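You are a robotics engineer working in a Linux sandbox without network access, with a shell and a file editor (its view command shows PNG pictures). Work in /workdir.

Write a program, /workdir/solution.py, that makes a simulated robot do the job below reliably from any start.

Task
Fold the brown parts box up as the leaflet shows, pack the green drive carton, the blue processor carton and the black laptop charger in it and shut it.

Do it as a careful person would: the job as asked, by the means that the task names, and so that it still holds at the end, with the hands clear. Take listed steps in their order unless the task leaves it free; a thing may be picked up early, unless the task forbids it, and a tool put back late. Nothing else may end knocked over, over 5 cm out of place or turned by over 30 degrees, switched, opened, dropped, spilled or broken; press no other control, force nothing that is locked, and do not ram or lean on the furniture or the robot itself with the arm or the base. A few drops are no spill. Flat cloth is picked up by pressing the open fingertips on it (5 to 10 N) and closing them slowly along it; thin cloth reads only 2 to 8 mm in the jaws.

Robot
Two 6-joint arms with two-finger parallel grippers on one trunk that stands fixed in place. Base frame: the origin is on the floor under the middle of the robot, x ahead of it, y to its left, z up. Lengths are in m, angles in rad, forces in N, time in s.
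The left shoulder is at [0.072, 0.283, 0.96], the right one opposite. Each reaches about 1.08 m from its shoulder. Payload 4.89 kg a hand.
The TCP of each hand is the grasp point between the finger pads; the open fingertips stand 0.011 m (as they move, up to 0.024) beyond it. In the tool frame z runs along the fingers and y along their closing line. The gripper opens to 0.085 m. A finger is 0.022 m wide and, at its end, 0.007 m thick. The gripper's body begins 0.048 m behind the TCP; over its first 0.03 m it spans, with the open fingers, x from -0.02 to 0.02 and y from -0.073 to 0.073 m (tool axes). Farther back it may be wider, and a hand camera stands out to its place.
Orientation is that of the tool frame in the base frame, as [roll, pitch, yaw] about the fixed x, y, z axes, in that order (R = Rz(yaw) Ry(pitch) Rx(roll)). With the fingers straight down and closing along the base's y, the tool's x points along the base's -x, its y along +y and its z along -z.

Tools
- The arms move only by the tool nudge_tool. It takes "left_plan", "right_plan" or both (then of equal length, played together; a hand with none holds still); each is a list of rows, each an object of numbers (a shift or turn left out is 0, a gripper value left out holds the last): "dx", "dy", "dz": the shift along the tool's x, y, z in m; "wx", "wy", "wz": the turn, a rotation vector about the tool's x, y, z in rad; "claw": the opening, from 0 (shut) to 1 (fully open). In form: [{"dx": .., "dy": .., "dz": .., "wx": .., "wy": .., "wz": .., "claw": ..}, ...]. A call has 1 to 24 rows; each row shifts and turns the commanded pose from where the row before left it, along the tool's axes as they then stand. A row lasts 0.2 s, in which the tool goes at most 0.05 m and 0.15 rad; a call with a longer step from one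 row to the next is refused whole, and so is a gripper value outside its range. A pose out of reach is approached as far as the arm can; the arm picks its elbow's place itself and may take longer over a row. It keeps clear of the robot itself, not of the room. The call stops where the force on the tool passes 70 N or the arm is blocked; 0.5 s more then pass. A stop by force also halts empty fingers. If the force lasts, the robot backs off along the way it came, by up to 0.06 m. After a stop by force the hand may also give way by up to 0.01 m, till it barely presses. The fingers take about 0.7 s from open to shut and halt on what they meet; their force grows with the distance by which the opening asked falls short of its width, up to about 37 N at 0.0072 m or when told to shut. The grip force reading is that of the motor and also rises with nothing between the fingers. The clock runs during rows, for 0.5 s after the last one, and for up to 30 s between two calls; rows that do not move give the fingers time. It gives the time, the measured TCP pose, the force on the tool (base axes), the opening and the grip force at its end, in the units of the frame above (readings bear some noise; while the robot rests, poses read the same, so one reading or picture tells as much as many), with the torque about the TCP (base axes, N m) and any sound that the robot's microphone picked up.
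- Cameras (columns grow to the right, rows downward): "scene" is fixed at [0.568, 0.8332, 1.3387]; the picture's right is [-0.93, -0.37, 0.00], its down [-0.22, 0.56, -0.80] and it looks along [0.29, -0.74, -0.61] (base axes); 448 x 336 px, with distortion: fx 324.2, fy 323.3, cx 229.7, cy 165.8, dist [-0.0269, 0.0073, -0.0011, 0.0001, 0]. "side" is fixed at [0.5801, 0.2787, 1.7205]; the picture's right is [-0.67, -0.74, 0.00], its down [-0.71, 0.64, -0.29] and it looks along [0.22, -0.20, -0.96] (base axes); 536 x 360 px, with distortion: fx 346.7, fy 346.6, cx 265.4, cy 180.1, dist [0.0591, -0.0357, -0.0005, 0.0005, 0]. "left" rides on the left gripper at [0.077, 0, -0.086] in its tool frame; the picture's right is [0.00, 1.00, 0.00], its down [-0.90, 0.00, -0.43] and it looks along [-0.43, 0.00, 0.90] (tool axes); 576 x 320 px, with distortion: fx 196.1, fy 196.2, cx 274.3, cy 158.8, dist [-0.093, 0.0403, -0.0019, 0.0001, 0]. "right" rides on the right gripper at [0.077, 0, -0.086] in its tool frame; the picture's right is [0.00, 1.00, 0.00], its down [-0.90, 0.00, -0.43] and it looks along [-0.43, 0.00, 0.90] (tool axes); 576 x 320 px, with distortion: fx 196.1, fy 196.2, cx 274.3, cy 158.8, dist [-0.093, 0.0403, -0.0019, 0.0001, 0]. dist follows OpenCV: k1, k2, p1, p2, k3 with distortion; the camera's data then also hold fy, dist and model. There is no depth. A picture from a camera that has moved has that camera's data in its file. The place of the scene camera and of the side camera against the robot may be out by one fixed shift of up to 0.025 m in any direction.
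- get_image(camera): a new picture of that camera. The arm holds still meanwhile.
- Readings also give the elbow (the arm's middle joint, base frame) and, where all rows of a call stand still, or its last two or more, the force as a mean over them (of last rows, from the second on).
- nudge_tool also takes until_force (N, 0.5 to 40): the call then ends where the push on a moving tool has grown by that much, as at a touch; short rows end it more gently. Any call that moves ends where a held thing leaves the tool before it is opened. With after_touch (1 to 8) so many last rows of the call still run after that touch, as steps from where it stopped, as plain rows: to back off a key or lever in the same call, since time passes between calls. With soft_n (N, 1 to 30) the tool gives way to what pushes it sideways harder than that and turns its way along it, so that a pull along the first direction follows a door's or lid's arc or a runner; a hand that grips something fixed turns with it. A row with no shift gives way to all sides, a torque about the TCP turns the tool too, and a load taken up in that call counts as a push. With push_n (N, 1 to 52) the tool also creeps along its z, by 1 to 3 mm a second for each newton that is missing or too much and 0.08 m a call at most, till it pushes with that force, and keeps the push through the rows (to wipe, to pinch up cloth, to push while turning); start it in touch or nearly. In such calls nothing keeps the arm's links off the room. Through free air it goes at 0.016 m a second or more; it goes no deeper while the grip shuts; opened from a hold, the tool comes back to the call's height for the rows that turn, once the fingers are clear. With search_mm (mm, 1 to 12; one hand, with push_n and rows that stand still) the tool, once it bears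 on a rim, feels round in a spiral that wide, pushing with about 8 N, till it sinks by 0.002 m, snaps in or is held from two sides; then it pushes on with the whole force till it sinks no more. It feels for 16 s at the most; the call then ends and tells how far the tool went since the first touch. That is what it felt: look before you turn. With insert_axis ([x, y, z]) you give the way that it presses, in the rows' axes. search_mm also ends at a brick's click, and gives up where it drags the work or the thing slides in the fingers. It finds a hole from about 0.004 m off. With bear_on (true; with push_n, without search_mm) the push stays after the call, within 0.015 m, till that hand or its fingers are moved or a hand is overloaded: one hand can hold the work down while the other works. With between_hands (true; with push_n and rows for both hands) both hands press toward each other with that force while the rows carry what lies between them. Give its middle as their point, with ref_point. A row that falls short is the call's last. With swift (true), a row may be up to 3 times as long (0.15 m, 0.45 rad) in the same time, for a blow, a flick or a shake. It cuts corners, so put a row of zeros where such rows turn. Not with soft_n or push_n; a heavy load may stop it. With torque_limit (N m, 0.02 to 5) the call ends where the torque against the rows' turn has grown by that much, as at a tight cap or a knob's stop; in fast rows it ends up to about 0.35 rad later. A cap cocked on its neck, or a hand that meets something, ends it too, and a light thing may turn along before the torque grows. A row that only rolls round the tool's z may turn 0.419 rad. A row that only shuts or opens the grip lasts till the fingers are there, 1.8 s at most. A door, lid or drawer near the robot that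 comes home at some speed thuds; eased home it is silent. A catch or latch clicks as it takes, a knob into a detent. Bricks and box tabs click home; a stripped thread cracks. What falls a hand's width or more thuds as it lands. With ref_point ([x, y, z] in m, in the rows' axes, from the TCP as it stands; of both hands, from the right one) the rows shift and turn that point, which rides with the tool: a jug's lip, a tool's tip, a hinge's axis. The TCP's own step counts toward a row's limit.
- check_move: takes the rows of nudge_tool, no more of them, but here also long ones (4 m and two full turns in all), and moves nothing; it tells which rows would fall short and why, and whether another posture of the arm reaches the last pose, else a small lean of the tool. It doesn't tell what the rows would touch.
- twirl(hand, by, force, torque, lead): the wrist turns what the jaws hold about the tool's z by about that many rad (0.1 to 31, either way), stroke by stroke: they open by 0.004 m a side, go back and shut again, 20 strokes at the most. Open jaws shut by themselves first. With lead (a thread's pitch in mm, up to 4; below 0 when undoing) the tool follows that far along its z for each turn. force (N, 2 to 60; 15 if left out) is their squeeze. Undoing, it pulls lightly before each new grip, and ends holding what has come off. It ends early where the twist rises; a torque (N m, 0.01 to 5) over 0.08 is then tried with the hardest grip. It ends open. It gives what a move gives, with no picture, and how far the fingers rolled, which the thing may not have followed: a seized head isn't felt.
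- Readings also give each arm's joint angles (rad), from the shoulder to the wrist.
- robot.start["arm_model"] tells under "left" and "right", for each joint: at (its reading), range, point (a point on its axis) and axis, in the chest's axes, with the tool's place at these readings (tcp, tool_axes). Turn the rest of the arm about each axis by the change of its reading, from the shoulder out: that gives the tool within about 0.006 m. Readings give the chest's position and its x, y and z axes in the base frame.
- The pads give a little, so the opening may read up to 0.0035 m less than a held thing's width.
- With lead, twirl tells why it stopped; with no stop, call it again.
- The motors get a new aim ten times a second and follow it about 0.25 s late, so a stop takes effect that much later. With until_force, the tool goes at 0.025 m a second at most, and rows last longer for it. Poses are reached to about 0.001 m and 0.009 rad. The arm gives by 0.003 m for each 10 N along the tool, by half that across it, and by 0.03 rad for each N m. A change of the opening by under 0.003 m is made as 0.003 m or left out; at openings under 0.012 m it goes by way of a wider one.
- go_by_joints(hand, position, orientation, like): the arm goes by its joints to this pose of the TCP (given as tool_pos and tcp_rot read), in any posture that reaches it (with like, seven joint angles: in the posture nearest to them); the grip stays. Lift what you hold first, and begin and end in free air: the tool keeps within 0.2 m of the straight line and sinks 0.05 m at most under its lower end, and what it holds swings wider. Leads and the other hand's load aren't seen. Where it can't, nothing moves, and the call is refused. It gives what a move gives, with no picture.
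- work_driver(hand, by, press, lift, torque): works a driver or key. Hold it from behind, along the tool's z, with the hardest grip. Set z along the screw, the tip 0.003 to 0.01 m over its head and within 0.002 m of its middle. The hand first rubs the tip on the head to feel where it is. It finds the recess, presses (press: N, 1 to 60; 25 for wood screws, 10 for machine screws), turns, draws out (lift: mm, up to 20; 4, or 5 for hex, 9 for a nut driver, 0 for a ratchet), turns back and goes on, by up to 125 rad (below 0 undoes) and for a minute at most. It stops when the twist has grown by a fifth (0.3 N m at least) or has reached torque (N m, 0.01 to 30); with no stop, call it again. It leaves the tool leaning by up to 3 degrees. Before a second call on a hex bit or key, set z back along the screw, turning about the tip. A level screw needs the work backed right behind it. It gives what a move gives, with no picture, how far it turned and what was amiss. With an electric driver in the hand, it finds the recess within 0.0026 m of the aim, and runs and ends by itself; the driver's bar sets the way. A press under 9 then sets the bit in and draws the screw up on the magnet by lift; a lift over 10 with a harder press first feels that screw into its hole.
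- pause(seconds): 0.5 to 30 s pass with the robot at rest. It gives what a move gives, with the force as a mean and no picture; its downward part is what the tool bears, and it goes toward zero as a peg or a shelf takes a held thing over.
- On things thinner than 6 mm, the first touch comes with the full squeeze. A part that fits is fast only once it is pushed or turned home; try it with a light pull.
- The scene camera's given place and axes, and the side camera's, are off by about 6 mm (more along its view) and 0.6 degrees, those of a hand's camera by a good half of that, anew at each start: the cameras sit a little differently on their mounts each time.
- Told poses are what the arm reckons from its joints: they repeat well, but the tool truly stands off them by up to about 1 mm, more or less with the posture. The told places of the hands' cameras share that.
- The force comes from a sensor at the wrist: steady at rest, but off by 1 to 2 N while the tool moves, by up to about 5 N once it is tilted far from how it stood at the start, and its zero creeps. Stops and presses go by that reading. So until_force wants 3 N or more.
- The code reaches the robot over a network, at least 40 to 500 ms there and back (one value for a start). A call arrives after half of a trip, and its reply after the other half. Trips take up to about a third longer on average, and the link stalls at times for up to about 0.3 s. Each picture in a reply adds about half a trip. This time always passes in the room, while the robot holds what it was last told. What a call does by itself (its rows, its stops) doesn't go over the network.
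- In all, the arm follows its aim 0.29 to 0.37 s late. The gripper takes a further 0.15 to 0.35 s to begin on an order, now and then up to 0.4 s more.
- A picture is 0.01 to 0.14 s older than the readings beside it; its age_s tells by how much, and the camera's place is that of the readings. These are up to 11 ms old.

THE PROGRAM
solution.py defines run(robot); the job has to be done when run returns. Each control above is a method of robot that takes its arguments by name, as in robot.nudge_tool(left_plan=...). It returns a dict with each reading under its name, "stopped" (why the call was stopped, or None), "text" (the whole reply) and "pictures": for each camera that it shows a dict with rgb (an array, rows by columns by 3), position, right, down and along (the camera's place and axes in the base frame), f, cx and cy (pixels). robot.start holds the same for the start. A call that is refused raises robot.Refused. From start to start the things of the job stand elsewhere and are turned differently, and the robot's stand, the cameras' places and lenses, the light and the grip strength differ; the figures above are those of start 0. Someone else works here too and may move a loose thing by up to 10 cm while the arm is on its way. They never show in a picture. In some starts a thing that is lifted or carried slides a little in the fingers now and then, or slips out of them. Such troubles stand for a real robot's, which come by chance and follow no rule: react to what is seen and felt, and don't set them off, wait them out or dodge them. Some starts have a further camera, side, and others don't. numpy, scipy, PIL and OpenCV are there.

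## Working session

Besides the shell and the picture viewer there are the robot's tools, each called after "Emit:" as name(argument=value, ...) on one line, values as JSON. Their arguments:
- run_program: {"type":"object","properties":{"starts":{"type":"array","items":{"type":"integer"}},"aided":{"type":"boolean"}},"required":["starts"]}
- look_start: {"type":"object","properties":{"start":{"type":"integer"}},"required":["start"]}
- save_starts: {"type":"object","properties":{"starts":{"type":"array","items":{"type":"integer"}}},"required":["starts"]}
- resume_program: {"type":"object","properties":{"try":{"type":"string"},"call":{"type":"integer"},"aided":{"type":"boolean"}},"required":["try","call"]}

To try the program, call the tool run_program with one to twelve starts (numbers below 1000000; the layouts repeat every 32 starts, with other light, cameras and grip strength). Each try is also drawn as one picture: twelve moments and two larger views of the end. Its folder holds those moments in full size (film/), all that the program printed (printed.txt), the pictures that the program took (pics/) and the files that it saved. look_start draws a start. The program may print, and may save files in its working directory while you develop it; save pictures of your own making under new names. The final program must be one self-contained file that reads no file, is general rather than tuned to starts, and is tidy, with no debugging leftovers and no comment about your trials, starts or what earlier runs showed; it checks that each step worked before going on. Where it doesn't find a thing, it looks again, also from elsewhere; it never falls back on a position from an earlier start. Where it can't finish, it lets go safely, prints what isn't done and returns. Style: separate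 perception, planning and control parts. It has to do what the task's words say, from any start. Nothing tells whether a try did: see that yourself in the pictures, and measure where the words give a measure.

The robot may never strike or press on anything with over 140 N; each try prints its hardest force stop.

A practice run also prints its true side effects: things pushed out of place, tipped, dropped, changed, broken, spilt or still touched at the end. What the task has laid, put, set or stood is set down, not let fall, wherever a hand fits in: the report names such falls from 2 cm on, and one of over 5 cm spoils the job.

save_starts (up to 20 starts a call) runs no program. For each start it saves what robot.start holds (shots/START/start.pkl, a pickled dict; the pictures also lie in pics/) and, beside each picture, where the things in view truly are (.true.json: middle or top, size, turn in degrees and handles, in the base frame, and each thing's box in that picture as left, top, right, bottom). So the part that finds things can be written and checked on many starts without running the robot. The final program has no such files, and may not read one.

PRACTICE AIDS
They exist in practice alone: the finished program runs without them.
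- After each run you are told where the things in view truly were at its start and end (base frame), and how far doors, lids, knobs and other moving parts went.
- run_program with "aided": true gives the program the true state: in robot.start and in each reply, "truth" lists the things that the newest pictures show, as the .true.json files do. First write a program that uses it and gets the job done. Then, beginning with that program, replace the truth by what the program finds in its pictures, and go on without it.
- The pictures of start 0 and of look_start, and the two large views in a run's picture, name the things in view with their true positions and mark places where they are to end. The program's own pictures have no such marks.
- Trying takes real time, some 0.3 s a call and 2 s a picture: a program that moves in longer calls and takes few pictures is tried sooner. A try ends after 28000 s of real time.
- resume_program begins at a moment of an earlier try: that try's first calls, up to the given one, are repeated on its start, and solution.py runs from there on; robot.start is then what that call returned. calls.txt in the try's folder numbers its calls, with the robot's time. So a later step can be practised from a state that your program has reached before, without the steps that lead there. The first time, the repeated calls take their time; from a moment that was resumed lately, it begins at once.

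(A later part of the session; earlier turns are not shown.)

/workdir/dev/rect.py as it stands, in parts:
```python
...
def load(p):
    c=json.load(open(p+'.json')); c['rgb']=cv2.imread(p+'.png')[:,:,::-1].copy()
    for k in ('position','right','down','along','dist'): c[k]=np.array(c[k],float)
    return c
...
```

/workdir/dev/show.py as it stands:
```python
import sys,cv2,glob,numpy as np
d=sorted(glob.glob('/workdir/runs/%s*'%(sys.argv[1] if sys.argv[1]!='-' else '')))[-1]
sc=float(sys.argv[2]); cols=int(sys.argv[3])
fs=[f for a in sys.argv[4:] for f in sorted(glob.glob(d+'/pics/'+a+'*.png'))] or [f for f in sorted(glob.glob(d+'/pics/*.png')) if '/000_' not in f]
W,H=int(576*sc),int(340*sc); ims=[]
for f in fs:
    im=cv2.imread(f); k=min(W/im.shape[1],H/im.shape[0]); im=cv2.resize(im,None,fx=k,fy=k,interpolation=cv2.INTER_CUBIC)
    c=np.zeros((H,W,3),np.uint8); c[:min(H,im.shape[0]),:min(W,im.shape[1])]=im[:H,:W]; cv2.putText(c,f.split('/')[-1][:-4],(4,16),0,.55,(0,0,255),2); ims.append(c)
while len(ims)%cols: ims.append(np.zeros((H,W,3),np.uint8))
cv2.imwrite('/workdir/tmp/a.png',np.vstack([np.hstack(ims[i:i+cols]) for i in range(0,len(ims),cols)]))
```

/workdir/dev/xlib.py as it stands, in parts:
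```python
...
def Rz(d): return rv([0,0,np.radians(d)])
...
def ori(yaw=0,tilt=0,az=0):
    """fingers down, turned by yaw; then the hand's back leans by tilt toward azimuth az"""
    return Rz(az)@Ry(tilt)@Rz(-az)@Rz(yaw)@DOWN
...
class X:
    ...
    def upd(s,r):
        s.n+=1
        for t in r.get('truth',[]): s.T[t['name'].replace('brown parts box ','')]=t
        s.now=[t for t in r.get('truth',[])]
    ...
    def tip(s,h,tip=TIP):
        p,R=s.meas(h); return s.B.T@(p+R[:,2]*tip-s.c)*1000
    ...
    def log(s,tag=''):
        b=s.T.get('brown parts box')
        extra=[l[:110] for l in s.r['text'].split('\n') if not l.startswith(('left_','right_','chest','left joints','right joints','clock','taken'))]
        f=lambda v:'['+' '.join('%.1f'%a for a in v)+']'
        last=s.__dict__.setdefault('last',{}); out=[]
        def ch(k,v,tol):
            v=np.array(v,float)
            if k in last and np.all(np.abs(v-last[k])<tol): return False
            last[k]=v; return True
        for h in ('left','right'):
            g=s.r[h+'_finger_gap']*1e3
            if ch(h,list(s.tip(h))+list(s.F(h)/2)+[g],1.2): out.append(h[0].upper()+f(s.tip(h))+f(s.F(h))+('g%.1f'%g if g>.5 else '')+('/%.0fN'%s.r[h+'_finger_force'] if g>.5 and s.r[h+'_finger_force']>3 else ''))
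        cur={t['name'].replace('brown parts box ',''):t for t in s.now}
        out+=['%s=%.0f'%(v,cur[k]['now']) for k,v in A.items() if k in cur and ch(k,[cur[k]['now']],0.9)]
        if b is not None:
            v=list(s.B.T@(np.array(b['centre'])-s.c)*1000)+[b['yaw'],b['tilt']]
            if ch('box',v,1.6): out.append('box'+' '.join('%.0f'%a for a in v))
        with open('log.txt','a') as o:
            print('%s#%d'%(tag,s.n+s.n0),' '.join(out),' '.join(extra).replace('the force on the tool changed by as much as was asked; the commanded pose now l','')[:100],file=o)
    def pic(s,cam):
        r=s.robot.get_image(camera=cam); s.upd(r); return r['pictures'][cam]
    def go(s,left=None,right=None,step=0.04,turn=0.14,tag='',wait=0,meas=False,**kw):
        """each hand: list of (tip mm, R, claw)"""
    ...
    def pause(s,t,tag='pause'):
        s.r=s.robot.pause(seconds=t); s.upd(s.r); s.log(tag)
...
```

Emit:
resume_program(try="024_start9", call=164, aided=true)

```text
start 9: the program ran to its end; ended at 551 s after 65 calls; force stops 0; side effects: none; picture: runs/025_start9/film.png
truly, at the start (base frame, m): brown parts box middle [0.754, 0.135, 0.741], turned 5.0 degrees; green drive carton middle [0.766, -0.129, 0.749], turned -117.0 degrees; brown parts box inside top [0.754, 0.137, 0.743], turned 5.0 degrees; blue processor carton middle [0.646, -0.146, 0.75], turned -104.0 degrees; black laptop charger middle [0.919, -0.127, 0.753], turned 103.0 degrees; brown parts box lid middle [0.739, 0.334, 0.741], turned to 0.0 degrees (shut 90.0, open 0.0); brown parts box lid flap middle [0.731, 0.426, 0.741], turned to 0.0 degrees (shut 90.0, open 0.0); brown parts box left lid wing middle [0.632, 0.329, 0.741], turned to 0.0 degrees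 (shut 90.0, open 0.0); large fan rotor middle [0.91, -0.38, 0.961], turned to 0.0 degrees (shut 0.0, open 360.0); large case fan middle [0.91, -0.38, 0.96], turned -90.0 degrees; brown parts box back wall middle [0.746, 0.237, 0.741], turned to -0.0 degrees (shut 90.0, open 0.0); brown parts box right lid wing middle [0.844, 0.346, 0.741], turned to 0.0 degrees (shut 90.0, open 0.0); brown parts box left back ear middle [0.63, 0.228, 0.741], turned to 0.0 degrees (shut 90.0, open 0.0); dirty fan middle [0.66, 0.56, 0.752], turned -90.0 degrees; brown parts box right back ear middle [0.863, 0.246, 0.741], turned to 0.0 degrees (shut 90.0, open 0.0); small fan rotor middle [0.91, -0.52, 0.961], turned to 0.0 degrees (shut 0.0, open 360.0)
truly, at the end (base frame, m): brown parts box middle [0.636, 0.16, 0.741], turned 2.0 degrees; green drive carton middle [0.592, 0.161, 0.752], turned -89.0 degrees; blue processor carton middle [0.683, -0.08, 0.75], turned -102.0 degrees; black laptop charger middle [0.919, -0.127, 0.753], turned 103.0 degrees; brown parts box wall top middle [0.638, 0.087, 0.793], turned to 80.3 degrees (shut 90.0, open 0.0); brown parts box lid flap middle [0.638, 0.099, 0.788], turned to 101.1 degrees (shut 90.0, open 0.0); brown parts box lid middle [0.636, 0.168, 0.801], turned to 86.3 degrees (shut 90.0, open 0.0); brown parts box front wall middle [0.638, 0.083, 0.767], turned to 89.5 degrees (shut 90.0, open 0.0); brown parts box right lid wing middle [0.724, 0.165, 0.782], turned to 88.0 degrees (shut 90.0, open 0.0); brown parts box left lid wing middle [0.548, 0.161, 0.782], turned to 88.0 degrees (shut 90.0, open 0.0); brown parts box right side middle [0.727, 0.163, 0.767], turned to 90.1 degrees (shut 90.0, open 0.0); brown parts box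 left side middle [0.545, 0.158, 0.767], turned to 90.1 degrees (shut 90.0, open 0.0); brown parts box back wall middle [0.634, 0.238, 0.767], turned to 87.0 degrees (shut 90.0, open 0.0); brown parts box left back ear middle [0.571, 0.232, 0.767], turned to 89.4 degrees (shut 90.0, open 0.0); leaflet middle [1.069, 0.166, 0.873], turned -84.0 degrees
truly, parts that move: brown parts box lid turns from 90 (shut) to 0 (open) degrees: 0 at the start, 0 to 92.1 on the way, 86.3 at the end; brown parts box lid flap turns from 90 (shut) to 0 (open) degrees: 0 at the start, 0 to 105.6 on the way, 101.1 at the end; brown parts box left lid wing turns from 90 (shut) to 0 (open) degrees: 0 at the start, 0 to 88.1 on the way, 88 at the end; large fan rotor turns from 0 (shut) to 360 (open) degrees: 0 at the start, 0 to 0 on the way, 0 at the end; brown parts box back wall turns from 90 (shut) to 0 (open) degrees: -0 at the start, -0 to 90.5 on the way, 87 at the end; brown parts box right lid wing turns from 90 (shut) to 0 (open) degrees: 0 at the start, 0 to 88.1 on the way, 88 at the end; brown parts box left back ear turns from 90 (shut) to 0 (open) degrees: 0 at the start, 0 to 90.1 on the way, 89.4 at the end; brown parts box right back ear turns from 90 (shut) to 0 (open) degrees: 0 at the start, 0 to 90.1 on the way, 89.4 at the end
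```

```bash
cd /workdir; dev/last; python3 dev/show.py - 1.1 3 | head
```

```text
runs/025_start9
#165 L[0.2 260.2 130.0][-0.2 0.2 -0.2] R[-1.8 -4.3 108.0][-0.8 1.8 -0.2] Ls=90 Rs=90 Lbe=88 Rbe=89 fw=90 wt=80 iw=99 bw=45 lid=13 flap=102 Rw=87 box0 0 1 2 0 
#166 L[-19.9 329.9 170.4][-0.3 -0.2 -0.3] Lw=86 
#167 R[118.0 -294.5 109.0][-1.1 1.4 -0.1]g61.9 
#169 R[117.7 -293.8 29.2][-1.1 1.0 0.4]g61.9 
down#170 R[118.0 -293.9 2.9][-0.5 0.9 0.1]g61.9 
grip#171 R[118.1 -293.9 3.0][-0.9 1.0 0.2]g48.4 stopped in row 6 (right hand): the held thing left the tool; the commanded pose is now the measured 
lift#172 R[117.7 -294.2 97.3][-1.1 1.0 -0.4]g40.0 
pause#173  
carry#174 R[-44.5 1.7 97.1][-1.0 0.6 -0.5]g40.0 
lower#176 R[-44.1 1.8 21.1][-0.6 1.1 -0.6]g40.0 
set#177 R[-44.1 1.9 6.4][-1.2 1.0 2.0]g40.0 
open#178 R[-44.2 1.9 6.4][-0.9 1.1 0.3]g47.5 box-3 -1 1 1 0 
up#179 R[-44.1 1.8 105.4][-0.6 0.7 -0.6]g47.5 
green drive carton [-47.    1.6  12. ] -89.0 0
#181 R[-2.7 -307.1 105.3][-1.0 0.9 0.0]g77.5 
#183 R[-2.4 -306.9 25.5][-1.3 1.3 -0.5]g77.5 
down#184 R[-2.8 -307.1 1.8][-1.0 1.3 -0.3]g77.5 
grip#185 R[-2.8 -307.0 1.8][-1.0 1.2 -0.5]g53.6 
lift#186 R[-3.0 -307.0 96.4][-0.7 1.0 -0.2]g53.6 
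pause#187  
carry#188 R[34.3 28.1 96.7][-0.9 0.7 -0.1]g53.6 
lower#190 R[35.2 28.3 20.0][-0.6 1.0 0.0]g53.6 
set#191 R[35.0 28.6 4.8][-0.7 0.6 0.7]g53.6 
open#192 R[35.0 28.7 5.8][-0.9 0.9 0.3]g62.8 
up#193 R[34.7 28.2 105.0][-0.9 1.0 -0.3]g62.8 
blue processor carton [  36.6 -242.4   10. ] -102.0 0
#195 R[197.3 -190.9 104.7][-1.2 0.5 0.1]g85.2 the right forearm leant on something, up to 29 N stops so far: 1 stopped in row 10 (right hand): the
#197 R[204.7 -199.8 97.6][-1.2 1.2 0.4]g85.2 the right forearm leant on something, up to 21 N stops so far: 2 stopped in row 3 (right hand): the 
down#198 R[205.8 -190.1 94.9][-0.7 0.7 -0.3]g85.2 the right forearm leant on something, up to 73 N hardest press of base, trunk or arm so far: 71 N st
grip#199 R[211.8 -199.0 86.0][-0.6 0.9 -0.4]g68.4 the right forearm leant on something, up to 29 N hardest press of base, trunk or arm so far: 71 N st
lift#200 R[211.7 -189.3 86.2][-0.6 0.9 0.0]g68.4 the right forearm leant on something, up to 73 N hardest press of base, trunk or arm so far: 72 N st
pause#201  hardest press of base, trunk or arm so far: 72 N stops so far: 5
carry#202 R[28.1 -26.2 93.9][-0.8 0.9 -0.3]g68.4 hardest press of base, trunk or arm so far: 72 N stops so far: 5
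lower#204 R[27.9 -27.0 17.5][-0.5 1.6 0.5]g68.4 hardest press of base, trunk or arm so far: 72 N stops so far: 5
set#205 R[28.0 -27.2 2.1][-1.0 0.9 0.3]g68.4 hardest press of base, trunk or arm so far: 72 N stops so far: 5
open#206 R[28.0 -26.9 3.1][-1.2 0.7 0.4]g79.2 hardest press of base, trunk or arm so far: 72 N stops so far: 5
up#207 R[28.2 -26.7 101.9][-0.7 0.5 0.1]g79.2 hardest press of base, trunk or arm so far: 72 N stops so far: 5
black laptop charger [ 270.8 -297.6   13. ] 103.0 0
#209 R[-0.5 -82.9 130.1][-0.7 2.1 0.6] hardest press of base, trunk or arm so far: 72 N stops so far: 5
over#210 R[0.2 -82.4 54.3][-1.0 1.9 0.3] hardest press of base, trunk or arm so far: 72 N stops so far: 5
bear#211 R[0.5 -82.3 50.2][-3.4 0.7 19.4] hardest press of base, trunk or arm so far: 72 N stops so far: 5
#212 L[-0.3 211.9 140.2][0.0 0.4 -0.9] hardest press of base, trunk or arm so far: 72 N stops so far: 5
sweep#213 L[-0.2 148.7 165.7][-0.1 0.9 -1.3] bw=60 lid=14 hardest press of base, trunk or arm so far: 72 N stops so far: 5
sweep#214 L[0.1 80.6 149.4][0.0 1.4 -0.7] bw=80 lid=19 hardest press of base, trunk or arm so far: 72 N stops so far: 5
sweep#215 L[0.1 24.8 113.9][0.1 2.6 0.1] Lbe=90 fw=90 bw=90 lid=43 Lw=87 hardest press of base, trunk or arm so far: 72 N stops so far: 5
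sweep#216 L[0.5 5.8 108.2][-0.2 1.7 -0.3] lid=54 Lw=88 Rw=88 hardest press of base, trunk or arm so far: 72 N stops so far: 5
sweep#217 L[0.6 -5.6 101.7][0.0 1.4 0.7] lid=60 hardest press of base, trunk or arm so far: 72 N stops so far: 5
sweep#218 L[-0.2 -17.3 91.9][0.4 1.5 0.7] lid=68 hardest press of base, trunk or arm so far: 72 N stops so far: 5
sweep#219 L[0.0 -26.5 82.7][-0.2 1.4 0.8] lid=74 hardest press of base, trunk or arm so far: 72 N stops so far: 5
sweep#220 L[0.2 -33.1 70.9][-0.6 1.3 0.8] lid=81 hardest press of base, trunk or arm so far: 72 N stops so far: 5
sweep#221 L[0.2 -36.6 60.4][0.5 1.0 1.1] lid=87 hardest press of base, trunk or arm so far: 72 N stops so far: 5
sweep#222 L[0.4 -38.2 51.9][0.2 0.7 0.8] lid=92 hardest press of base, trunk or arm so far: 72 N stops so far: 5
pause#224  hardest press of base, trunk or arm so far: 72 N stops so far: 5
unhold#225 L[0.7 -38.0 151.5][-0.3 0.2 -0.5] bw=87 lid=86 hardest press of base, trunk or arm so far: 72 N stops so far: 5
unhold#226 R[1.0 -81.5 139.4][-0.5 2.0 -0.5] fw=90 hardest press of base, trunk or arm so far: 72 N stops so far: 5
pause#227  hardest press of base, trunk or arm so far: 72 N stops so far: 5
#229  hardest press of base, trunk or arm so far: 72 N stops so far: 5
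```

View /workdir/tmp/a.png

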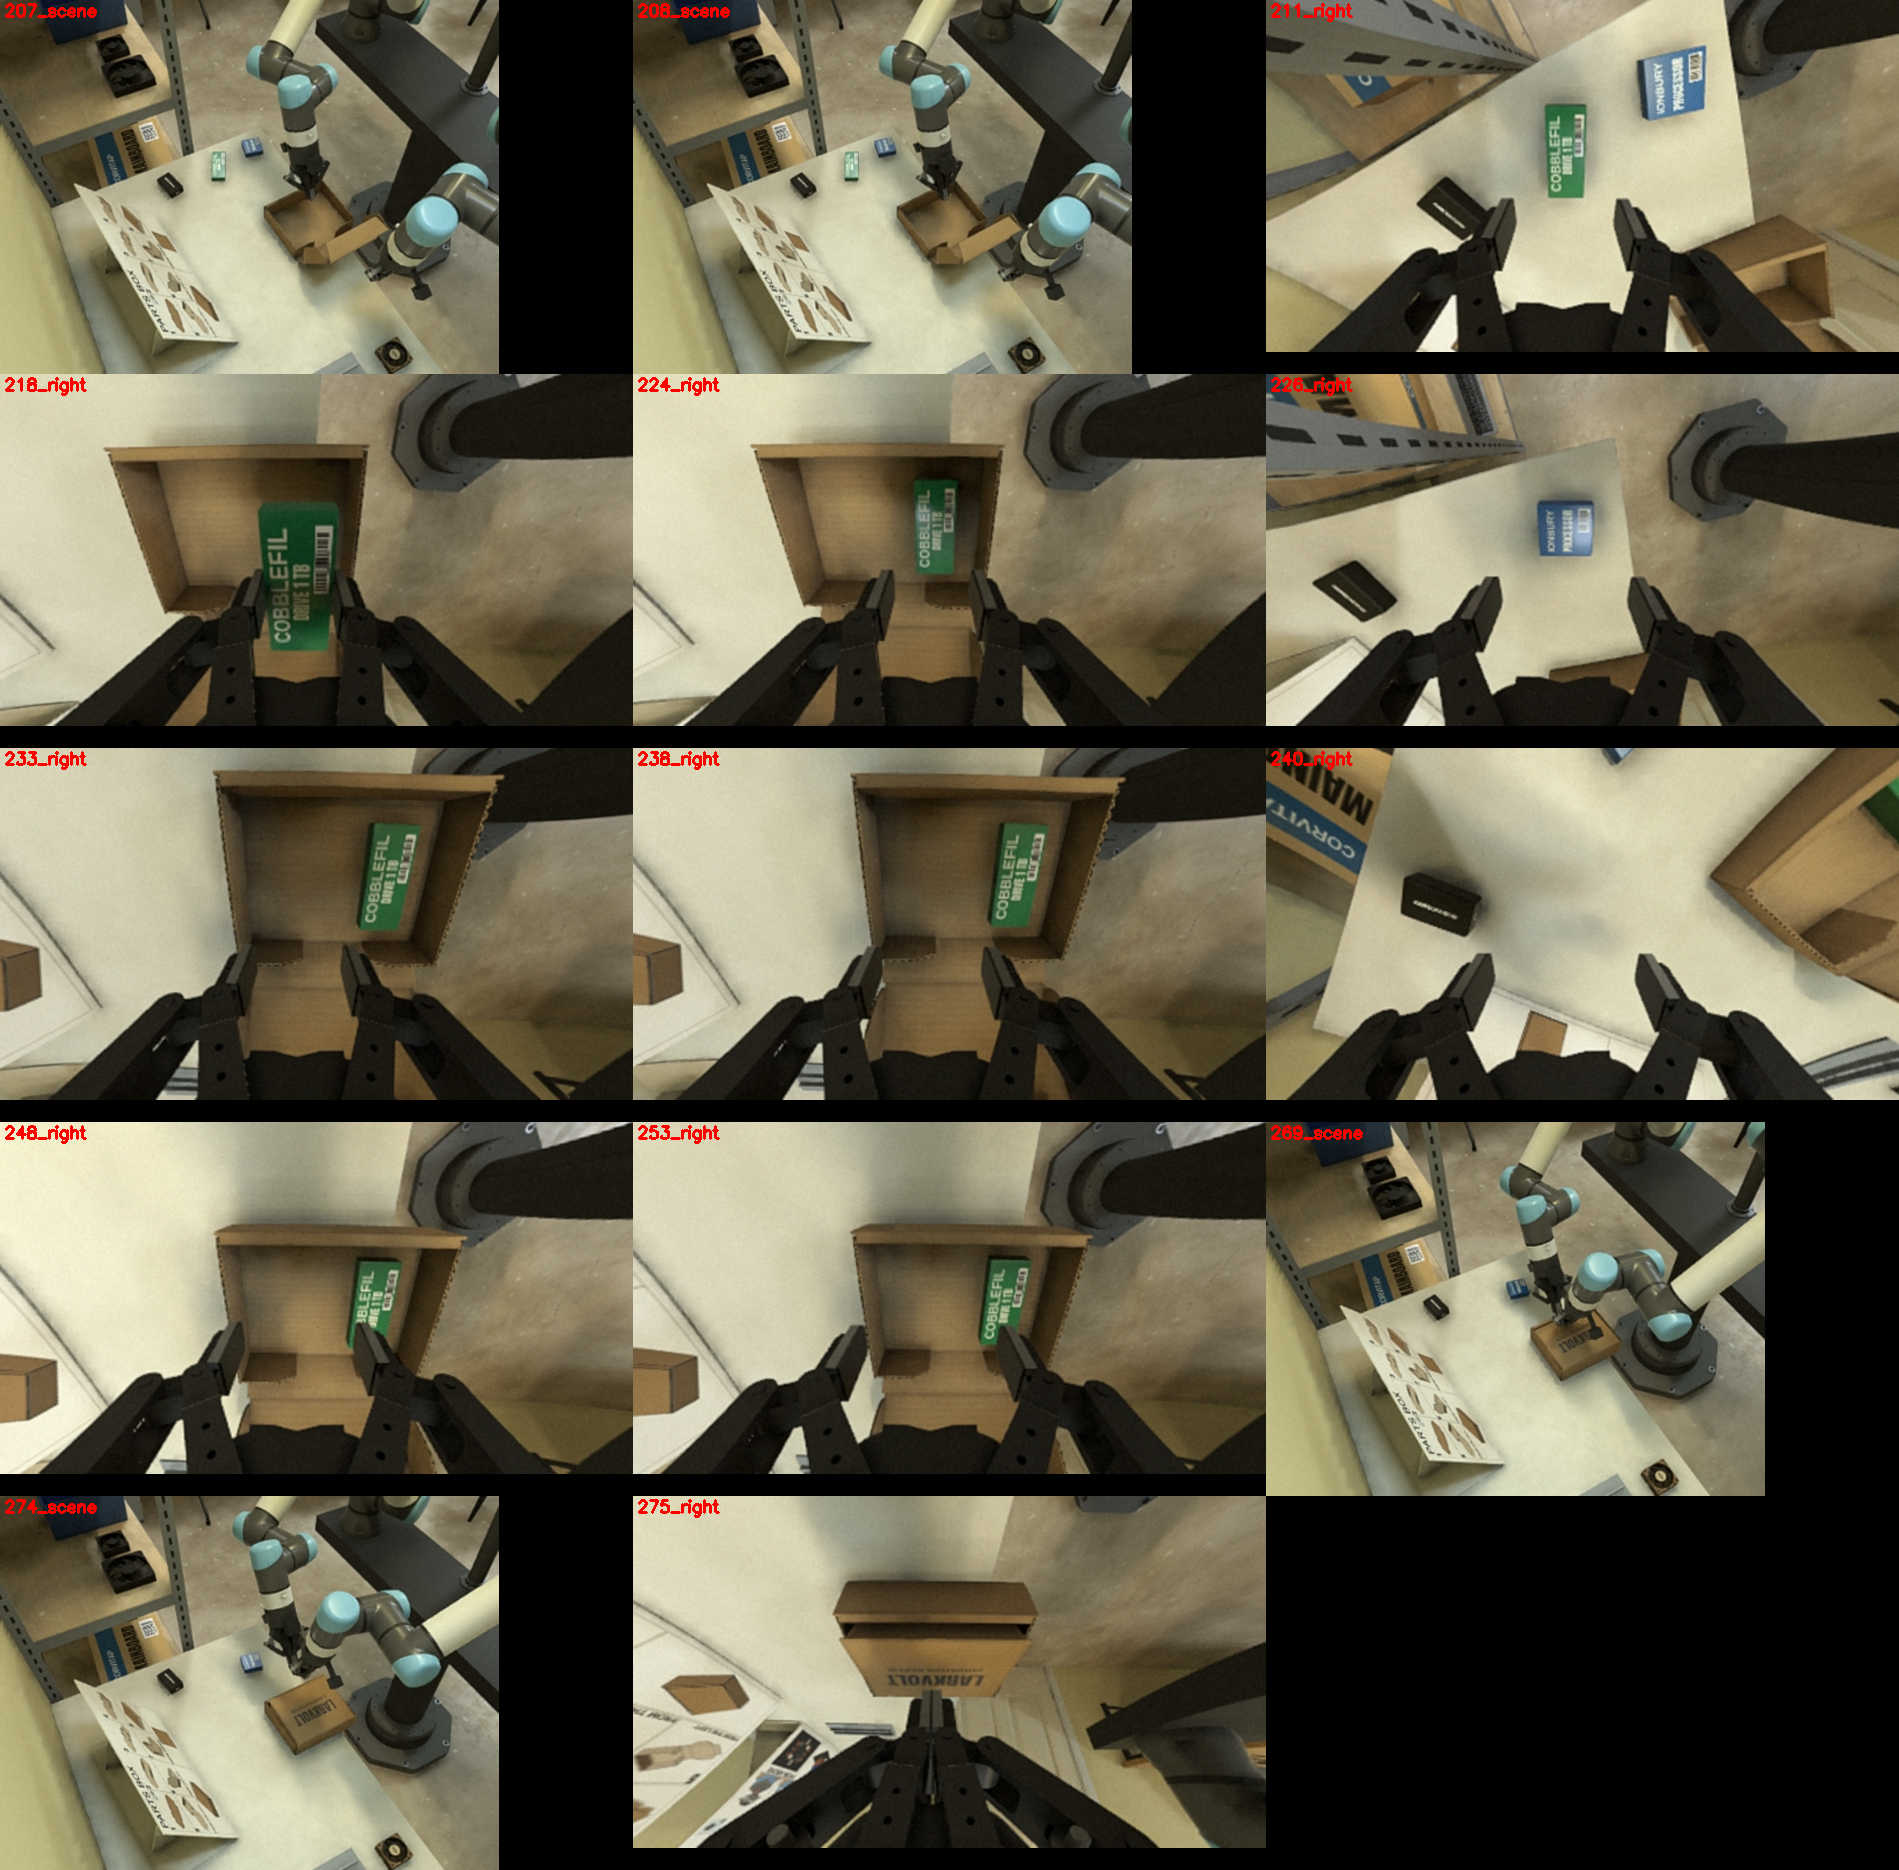

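```bash
cd /workdir; tail -42 runs/025_start9/calls.txt | cut -c1-260 | grep -n -i -E "heard|leant|click" | head; tail -8 runs/025_start9/calls.txt | cut -c1-300; cat runs/025_start9/printed.txt | tail -5; python3 - <<'EOF'
import json
for f in ('runs/025_start9/pics/275_right.json',):
    print(open(f).read()[:600])
EOF
ls runs/025_start9/film | head -20
```

```text
222 532.3 s nudge_tool
223 532.4 s get_image
224 538.0 s pause
225 539.3 s nudge_tool
226 540.7 s nudge_tool
227 551.2 s pause
228 551.3 s get_image
229 551.4 s get_image
{"position": [0.6462, -0.0415, 0.9373], "right": [-0.9994, -0.0355, 0.0041], "down": [-0.0167, 0.5664, 0.824], "along": [-0.0316, 0.8234, -0.5666], "f": 196.1, "cx": 274.3, "cy": 158.8, "fy": 196.2, "dist": [-0.093, 0.0403, -0.0019, 0.0001, 0], "model": "radial", "age_s": 0.088}
00_398s.png
01_420s.png
02_442s.png
03_442s.png
04_442s.png
05_466s.png
06_491s.png
07_519s.png
08_532s.png
09_532s.png
10_551s.png
11_551s.png
```

View /workdir/runs/025_start9/film.png

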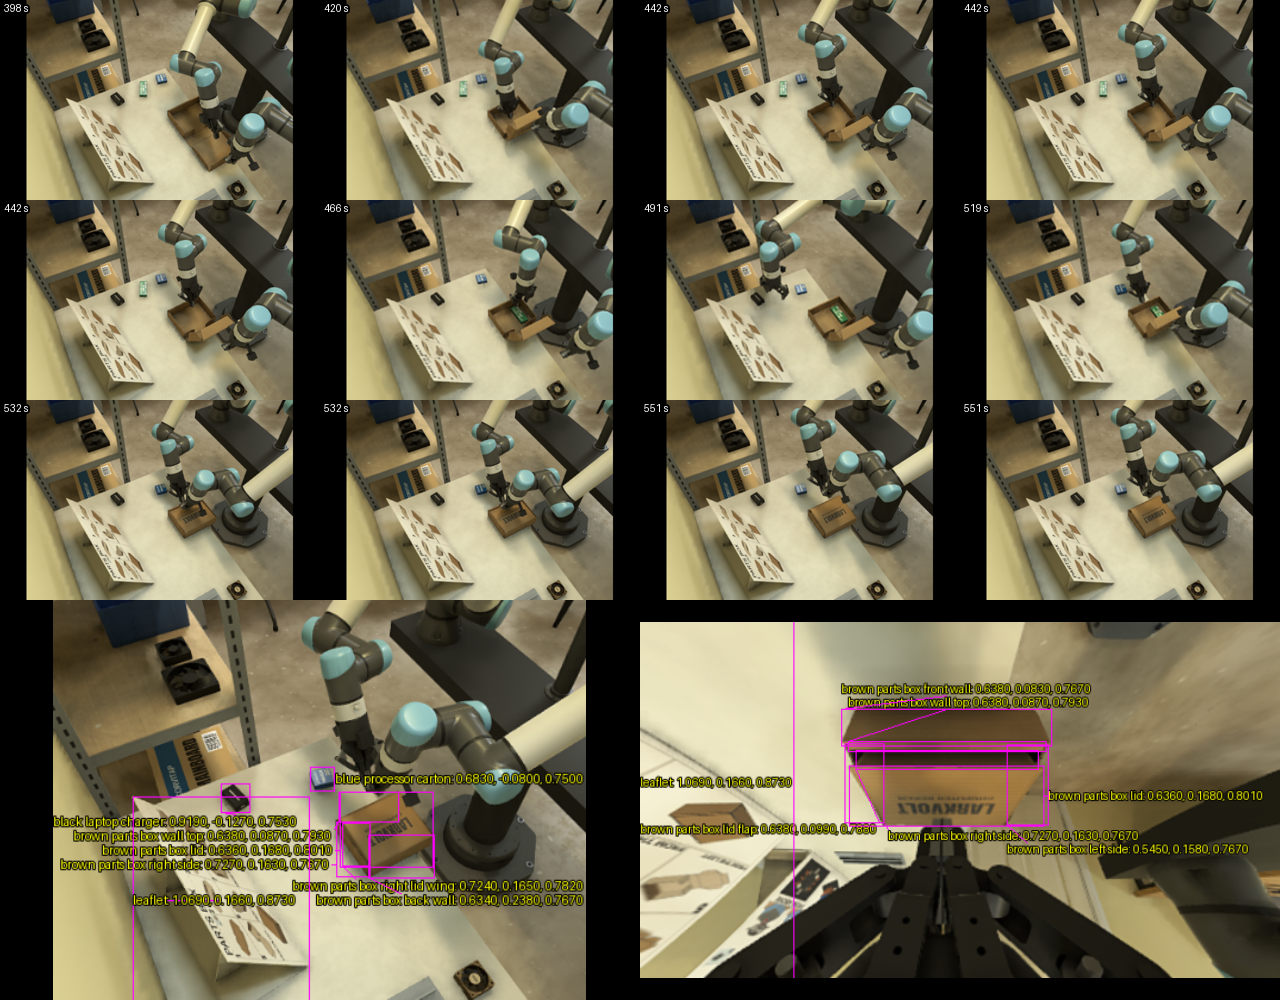

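```bash
cd /workdir; sed -i "s/'clock','taken'))\]/'clock','taken','hardest press','stops so far'))]/" dev/xlib.py
cat > dev/e.py <<'EOF'
def run(robot):
    x=X(robot,222); x.c=np.array([0.636,0.160,0.74]); x.B=Rz(2); x.pic('scene'); x.log()
    open('log.txt','a').write(robot.start['text'][-300:]+'\n')
    def L(y,z,le=15): return ([0,y,z],ori(-90,le,90),0)
    def T(tag):
        x.r=robot.pause(seconds=0.6); x.upd(x.r); b=x.T
        open('log.txt','a').write('%s tip %s F %s bw %.1f lid %.1f flap %.1f wing %.1f %s\n'%(tag,x.tip('left'),np.round(x.r['left_mean force'],2).tolist(),b['back wall']['now'],b['lid']['now'],b['lid flap']['now'],b['right lid wing']['now'],[l for l in x.r['text'].split('\n') if 'heard' in l]))
    for z in (55,58,61,64,67,70,74,80,64,58,52,48,45,42):
        x.go(left=L(-38,z),step=0.003); T(z)
    x.pause(30)
    for z in (50,58,66,80):
        x.go(left=L(-38,z),step=0.003); T(z)
    x.pause(20); T('end')
EOF
cat dev/xlib.py dev/e.py > solution.py
```

```text
(no output)
```

Emit:
resume_program(try="025_start9", call=222, aided=true)

```text
start 9: the program ran to its end; ended at 629 s after 40 calls; force stops 0; side effects: parts box front is still touched; parts box roll is still touched; picture: runs/026_start9/film.png
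truly, at the start (base frame, m): brown parts box middle [0.754, 0.135, 0.741], turned 5.0 degrees; green drive carton middle [0.766, -0.129, 0.749], turned -117.0 degrees; brown parts box inside top [0.754, 0.137, 0.743], turned 5.0 degrees; blue processor carton middle [0.646, -0.146, 0.75], turned -104.0 degrees; black laptop charger middle [0.919, -0.127, 0.753], turned 103.0 degrees; brown parts box lid middle [0.739, 0.334, 0.741], turned to 0.0 degrees (shut 90.0, open 0.0); brown parts box lid flap middle [0.731, 0.426, 0.741], turned to 0.0 degrees (shut 90.0, open 0.0); brown parts box left lid wing middle [0.632, 0.329, 0.741], turned to 0.0 degrees (shut 90.0, open 0.0); large fan rotor middle [0.91, -0.38, 0.961], turned to 0.0 degrees (shut 0.0, open 360.0); large case fan middle [0.91, -0.38, 0.96], turned -90.0 degrees; brown parts box back wall middle [0.746, 0.237, 0.741], turned to -0.0 degrees (shut 90.0, open 0.0); brown parts box right lid wing middle [0.844, 0.346, 0.741], turned to 0.0 degrees (shut 90.0, open 0.0); brown parts box left back ear middle [0.63, 0.228, 0.741], turned to 0.0 degrees (shut 90.0, open 0.0); dirty fan middle [0.66, 0.56, 0.752], turned -90.0 degrees; brown parts box right back ear middle [0.863, 0.246, 0.741], turned to 0.0 degrees (shut 90.0, open 0.0); small fan rotor middle [0.91, -0.52, 0.961], turned to 0.0 degrees (shut 0.0, open 360.0)
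truly, at the end (base frame, m): brown parts box middle [0.637, 0.161, 0.741], turned 1.0 degrees; green drive carton middle [0.593, 0.162, 0.752], turned -89.0 degrees; blue processor carton middle [0.683, -0.08, 0.75], turned -102.0 degrees; black laptop charger middle [0.919, -0.127, 0.753], turned 103.0 degrees; brown parts box wall top middle [0.639, 0.088, 0.793], turned to 80.3 degrees (shut 90.0, open 0.0); brown parts box lid flap middle [0.638, 0.1, 0.781], turned to 101.2 degrees (shut 90.0, open 0.0); brown parts box front wall middle [0.639, 0.084, 0.767], turned to 90.1 degrees (shut 90.0, open 0.0); brown parts box lid middle [0.637, 0.168, 0.797], turned to 89.0 degrees (shut 90.0, open 0.0); brown parts box left lid wing middle [0.549, 0.162, 0.778], turned to 88.0 degrees (shut 90.0, open 0.0); brown parts box right lid wing middle [0.725, 0.166, 0.778], turned to 88.0 degrees (shut 90.0, open 0.0); brown parts box left side middle [0.545, 0.159, 0.767], turned to 90.1 degrees (shut 90.0, open 0.0); brown parts box right side middle [0.728, 0.163, 0.767], turned to 90.1 degrees (shut 90.0, open 0.0); brown parts box back wall middle [0.635, 0.239, 0.767], turned to 87.2 degrees (shut 90.0, open 0.0); brown parts box left back ear middle [0.572, 0.233, 0.767], turned to 89.4 degrees (shut 90.0, open 0.0); brown parts box right back ear middle [0.698, 0.236, 0.767], turned to 89.4 degrees (shut 90.0, open 0.0); leaflet middle [1.069, 0.166, 0.873], turned -84.0 degrees
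truly, parts that move: brown parts box lid turns from 90 (shut) to 0 (open) degrees: 0 at the start, 0 to 94.9 on the way, 89 at the end; brown parts box lid flap turns from 90 (shut) to 0 (open) degrees: 0 at the start, 0 to 103.8 on the way, 101.2 at the end; brown parts box left lid wing turns from 90 (shut) to 0 (open) degrees: 0 at the start, 0 to 88.1 on the way, 88 at the end; large fan rotor turns from 0 (shut) to 360 (open) degrees: 0 at the start, 0 to 0 on the way, 0 at the end; brown parts box back wall turns from 90 (shut) to 0 (open) degrees: -0 at the start, -0 to 90.5 on the way, 87.2 at the end; brown parts box right lid wing turns from 90 (shut) to 0 (open) degrees: 0 at the start, 0 to 88.1 on the way, 88 at the end; brown parts box left back ear turns from 90 (shut) to 0 (open) degrees: 0 at the start, 0 to 90 on the way, 89.4 at the end; brown parts box right back ear turns from 90 (shut) to 0 (open) degrees: 0 at the start, 0 to 90 on the way, 89.4 at the end
```

```bash
cd /workdir; dev/last | grep -v '^#2[2-9][0-9] L.*\] *$' | cut -c1-200
```

```text
runs/026_start9
#223 L[2.4 -37.3 51.9][0.2 0.7 0.8] R[2.7 -81.3 50.1][-2.4 0.4 19.3] Ls=90 Rs=90 Rbe=90 fw=90 wt=80 iw=99 bw=90 lid=92 flap=101 Lw=88 Rw=88 box0 0 1 2 0 
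1.065, -1.199]
right_elbow: [0.3319, -0.311, 1.2682]
left joints allow a turn about the tool's z of: [1.571, -4.363]
chest position: [-0.0005, -0.0002, 0.96]
chest axes: [[1.0, 0.0, 0.0005], [0.0, 1.0, 0.0001], [-0.0005, -0.0001, 1.0]]
hardest press of base, trunk or arm so far: 72 N
stops so far: 5
#224 L[0.2 -37.5 54.5][0.1 0.4 0.0] lid=91 
55 tip [  0.2 -37.5  54.6] F [0.04, 0.32, 0.14] bw 90.3 lid 90.7 flap 101.1 wing 88.0 []
#226 L[-0.2 -37.7 57.5][-0.3 0.4 -0.1] Lbe=90 lid=90 
58 tip [ -0.1 -37.7  57.7] F [-0.29, 0.22, 0.02] bw 89.9 lid 89.5 flap 101.1 wing 88.0 []
#228 L[0.1 -38.3 60.4][0.0 0.2 -0.7] bw=90 
61 tip [  0.2 -38.3  60.4] F [-0.04, 0.21, -0.64] bw 88.8 lid 89.4 flap 101.1 wing 88.0 []
#230 L[0.0 -37.6 63.3][-0.3 0.2 -0.5] bw=88 
64 tip [ -0.3 -37.8  63.3] F [-0.25, 0.2, -0.57] bw 88.0 lid 89.2 flap 101.1 wing 88.0 []
67 tip [  0.5 -37.7  66.4] F [-0.04, 0.49, -0.52] bw 87.6 lid 89.0 flap 101.1 wing 88.0 []
70 tip [ -0.1 -37.5  68.7] F [-0.27, 0.04, -0.6] bw 87.4 lid 88.9 flap 101.1 wing 88.0 []
#236 L[-0.3 -38.1 73.2][-0.5 0.4 -0.6] bw=87 
74 tip [ -0.3 -38.1  73.1] F [-0.33, 0.42, -0.71] bw 87.2 lid 88.9 flap 101.1 wing 88.0 []
80 tip [  0.  -38.1  78.5] F [-0.04, 0.16, -0.42] bw 87.2 lid 88.7 flap 101.1 wing 88.0 []
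64 tip [ -0.3 -38.   63.8] F [0.18, 0.26, 0.77] bw 87.2 lid 88.9 flap 101.1 wing 88.0 []
#242 L[0.2 -37.8 57.3][0.2 -0.0 0.6] lid=92 
58 tip [ -0.1 -38.   57.2] F [0.08, 0.44, 0.54] bw 87.5 lid 92.1 flap 101.1 wing 88.0 []
#244 L[-0.1 -37.8 51.8][-0.0 -0.1 0.6] lid=95 
52 tip [ -0.3 -37.7  51.7] F [0.12, 0.15, 0.35] bw 87.9 lid 94.7 flap 101.1 wing 88.0 []
#246 L[-0.2 -38.2 50.2][-2.3 -0.8 7.4] bw=88 
48 tip [ -0.2 -38.1  50.1] F [-2.4, -0.96, 7.73] bw 88.2 lid 94.8 flap 101.3 wing 88.0 []
45 tip [ -0.  -38.1  49.9] F [-3.53, -1.17, 12.48] bw 88.2 lid 94.9 flap 101.7 wing 88.0 []
#250 L[-0.1 -38.6 49.7][-5.4 -1.9 19.4] flap=103 
42 tip [ -0.2 -38.6  49.8] F [-5.27, -1.58, 19.61] bw 88.8 lid 94.4 flap 103.0 wing 88.0 []
pause#252 flap=104 
50 tip [  0.8 -38.2  50.4] F [0.37, 0.52, 2.26] bw 88.7 lid 94.5 flap 103.3 wing 88.0 []
#255 L[0.2 -37.2 57.6][-0.4 0.1 -0.7] lid=92 flap=101 
58 tip [  0.3 -37.1  57.8] F [-0.13, 0.19, -0.51] bw 87.5 lid 91.7 flap 101.2 wing 88.0 []
66 tip [  0.2 -38.   65.3] F [-0.28, 0.44, -0.76] bw 87.4 lid 91.1 flap 101.2 wing 88.0 []
#259 L[0.1 -38.0 79.9][-0.2 0.2 -0.5] lid=91 
80 tip [  0.1 -38.   79.9] F [-0.11, 0.22, -0.41] bw 87.4 lid 90.5 flap 101.2 wing 88.0 []
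pause#261 bw=87 lid=89 
end tip [  0.1 -38.   79.9] F [-0.07, 0.15, -0.4] bw 87.2 lid 89.0 flap 101.2 wing 88.0 []
```

```bash
cd /workdir; cat > dev/lay.py <<'EOF'
import json,glob,pickle,numpy as np
def truth(n):
    T={}
    for f in glob.glob('/workdir/shots/%d/pics/*.true.json'%n):
        for t in json.load(open(f))['things']: T[t['name']]=t
    return T
if __name__=='__main__':
    for n in range(32):
        T=truth(n); s=pickle.load(open('/workdir/shots/%d/start.pkl'%n,'rb'))
        def f(k): 
            t=T.get(k); return '%4.0f %4.0f %4.0f'%(t['centre'][0]*1e3,t['centre'][1]*1e3,t.get('yaw',0)) if t else '      -       '
        print('%2d'%n,'|'.join(f(k) for k in ('brown parts box','green drive carton','blue processor carton','black laptop charger','dirty fan','large case fan','leaflet')))
    print(s['arm_model']['right']); print(set(k for n in range(32) for k in truth(n) if 'brown' not in k))
EOF
python3 dev/lay.py
```

```text
 0  796  176   11| 782 -114  107| 646 -115   23| 927 -143 -114| 660  560  -90| 910 -380  -90|      -       
 1  744  273  -20| 823  -26   39| 633   35  -87| 950  -28  105|      -       |      -       |      -       
 2  726  157   21| 800 -111   85| 644  -78 -178| 923  -61    0|      -       | 910 -380  -90|      -       
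 3  710  208   10| 714  -51  -19| 657 -142   90| 844  -49    5| 660  610  -90| 910 -330  -90|      -       
 4  762  123   16| 718 -146   74| 632 -133   86| 902 -141 -174| 660  560  -90|      -       |      -       
 5  770  124 -157| 811 -252   66| 674 -224  155| 956 -229   14|      -       | 910 -480  -90|      -       
 6  832  158  -12| 858  -91  109| 676    3   85| 747  -88  -23|      -       | 960 -330  -90|      -       
 7  744  159   32| 773 -107  114| 661 -112 -100| 871 -137  171|      -       | 910 -380  -90|      -       
 8  759   95    4| 734 -165  125| 622 -131  -50| 900 -135   53|      -       | 910 -380  -90|      -       
 9  754  135    5| 766 -129 -117| 646 -146 -104| 919 -127  103| 660  560  -90| 910 -380  -90|      -       
10  802   76  -23| 795 -145  165| 683 -146 -179| 922 -133  -71|      -       | 960 -380  -90|      -       
11  789  175   26| 812  -62   23| 642 -138 -156| 929  -95   86| 660  560  -90|      -       |      -       
12  732  151   -3| 796 -120 -140| 662 -150  156| 909 -170  -19| 660  560  -90| 910 -380  -90|      -       
13  770  171  -38| 912  -74  -28| 672  -25  -38| 706 -123  149| 710  610  -90| 960 -330  -90|      -       
14  803  161    6| 856 -132 -117| 647 -114   74| 959  -30 -175| 660  560  -90| 910 -380  -90|      -       
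15  789  116   12| 808 -161   83| 728 -162   92| 924 -169  103|      -       |      -       |      -       
16  819  166    8| 723 -124  -11| 714  -35   77| 899  -94  152| 660  560  -90|      -       |      -       
17  727  163   30| 617 -140  107| 712 -175   -3| 890 -151   95|      -       | 910 -380  -90|      -       
18  778  172  -31| 780 -154 -140| 660  -46 -159| 962  -59  168|      -       | 910 -380  -90|      -       
19  778  209  -22| 941   29   91| 745 -108  172| 928  -93  -56|      -       |      -       |      -       
20  764  114   17| 689 -139  159| 908  -82   29| 904 -159    3|      -       | 910 -380  -90|      -       
21  793  161   19| 781 -126  -12| 660 -139  172| 935 -133  -94|      -       |      -       |      -       
22  798   18    9| 859 -237   29| 740 -237  -58| 968 -248   83| 710  460  -90|      -       |      -       
23  763   67   -1| 858 -207 -179| 742 -229  -64| 962 -168    4| 710  460  -90|      -       |      -       
24  775  159  -19| 765 -142  -22| 653  -59 -117| 906 -122 -112| 660  560  -90| 910 -380  -90|      -       
25  796  127   25| 966 -112  -86| 753 -178  -54| 884 -171  -21| 660  510  -90| 910 -430  -90|      -       
26  765  128  -13| 825 -148  141| 699 -105   30| 995 -103  -61|      -       | 960 -380  -90|      -       
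27  753  123   -5| 817 -144   25| 704 -148   47| 941  -98   26| 660  560  -90| 910 -380  -90|      -       
28  766  150   49| 832 -100  173| 659 -111  -19| 933 -162 -111| 660  560  -90| 910 -380  -90|      -       
29  765   91  -18| 774 -182  -33| 668 -144 -174| 945 -206  -17| 710  510  -90|      -       |      -       
30  792  103   -1| 836 -160   72| 716 -152   17| 962  -99   86|      -       | 960 -380  -90|      -       
31  779  168   17| 717  -64  -25| 670 -154    5| 886 -142  -15|      -       | 910 -380  -90|      -       
{'at': [0.1124, 0.19513, 0.0, 1.59087, 1.78512, 1.5701, 0.1124], 'range': [[-2.96706, 2.96706], [-1.65806, 1.95477], [0.0, 0.0], [0.03491, 2.86234], [-1.15192, 4.76475], [-2.96706, 2.96706], [-3.05433, 3.05433]], 'point': [[0.06, -0.42, 0.0], [0.0445, -0.2829, 0.0], [0.0445, -0.2829, 0.0], [0.1411, -0.4038, 0.4169], [0.5217, -0.3608, 0.3332], [0.5074, -0.2346, 0.3332], [0.6067, -0.2234, 0.2331]], 'axis': [[0.0, 0.0, 1.0], [-0.1122, 0.9937, 0.0], [0.0, 0.0, 0.0], [-0.1122, 0.9937, 0.0], [0.1122, -0.9937, 0.0], [-0.9937, -0.1122, 0.0009], [-0.001, 0.0007, -1.0]], 'slides': [False, False, False, False, False, False, False], 'tcp': [0.6065, -0.2233, 0.0911], 'tool_axes': [[-1.0, 0.0, 0.001], [0.0, 1.0, 0.0007], [-0.001, 0.0007, -1.0]]}
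{'dirty fan', 'small case fan', 'ribbed parts rest', 'small fan rotor', 'large case fan', 'green drive carton', 'black laptop charger', 'blue processor carton', 'knurled thumb nut', 'large fan rotor'}
```

```bash
cd /workdir; python3 - <<'EOF'
import cv2,numpy as np
rows=[]
for n in (1,5,13,22,28):
    r=[cv2.imread('shots/%d/pics/000_%s.png'%(n,c)) for c in ('left','right','scene')]
    r[2]=cv2.resize(r[2],(int(r[2].shape[1]*320/r[2].shape[0]),320)); r[2]=cv2.copyMakeBorder(r[2],0,0,0,600-r[2].shape[1],0)[:,:480]
    r=[cv2.resize(a,(576,320)) if i<2 else a for i,a in enumerate(r)]
    rows.append(np.hstack(r))
cv2.imwrite('tmp/a.png',np.vstack(rows))
import pickle
for n in (0,1,5,13,22,28):
    s=pickle.load(open('shots/%d/start.pkl'%n,'rb')); c=s['pictures']['left']; print(n,c['rgb'].shape,c['f'],c['dist'],np.round(s['left_tool_pos'],3),np.round(s['right_tool_pos'],3),s['pictures']['scene']['rgb'].shape,np.round(s['pictures']['scene']['position'],2))
EOF
```

```text
0 (320, 576, 3) 196.1 [-0.093   0.0403 -0.0019  0.0001  0.    ] [0.566 0.33  1.02 ] [ 0.637 -0.225  1.021] (336, 448, 3) [0.57 0.83 1.34]
1 (320, 576, 3) 196.1 [-0.093   0.0403 -0.0019  0.0001  0.    ] [0.692 0.375 1.007] [ 0.542 -0.144  1.005] (336, 448, 3) [ 0.28 -0.08  1.55]
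5 (320, 576, 3) 196.1 [-0.093   0.0403 -0.0019  0.0001  0.    ] [0.541 0.147 1.007] [ 0.58  -0.318  1.03 ] (336, 448, 3) [0.59 0.69 1.32]
13 (320, 576, 3) 196.1 [-0.093   0.0403 -0.0019  0.0001  0.    ] [0.679 0.39  1.072] [ 0.619 -0.224  0.981] (336, 448, 3) [1.16 0.43 1.56]
22 (320, 576, 3) 196.1 [-0.093   0.0403 -0.0019  0.0001  0.    ] [0.532 0.178 1.044] [ 0.528 -0.372  1.063] (336, 448, 3) [0.65 0.69 1.43]
28 (320, 576, 3) 196.1 [-0.093   0.0403 -0.0019  0.0001  0.    ] [0.57  0.3   1.001] [ 0.614 -0.266  1.04 ] (336, 448, 3) [1.07 0.54 1.59]
```

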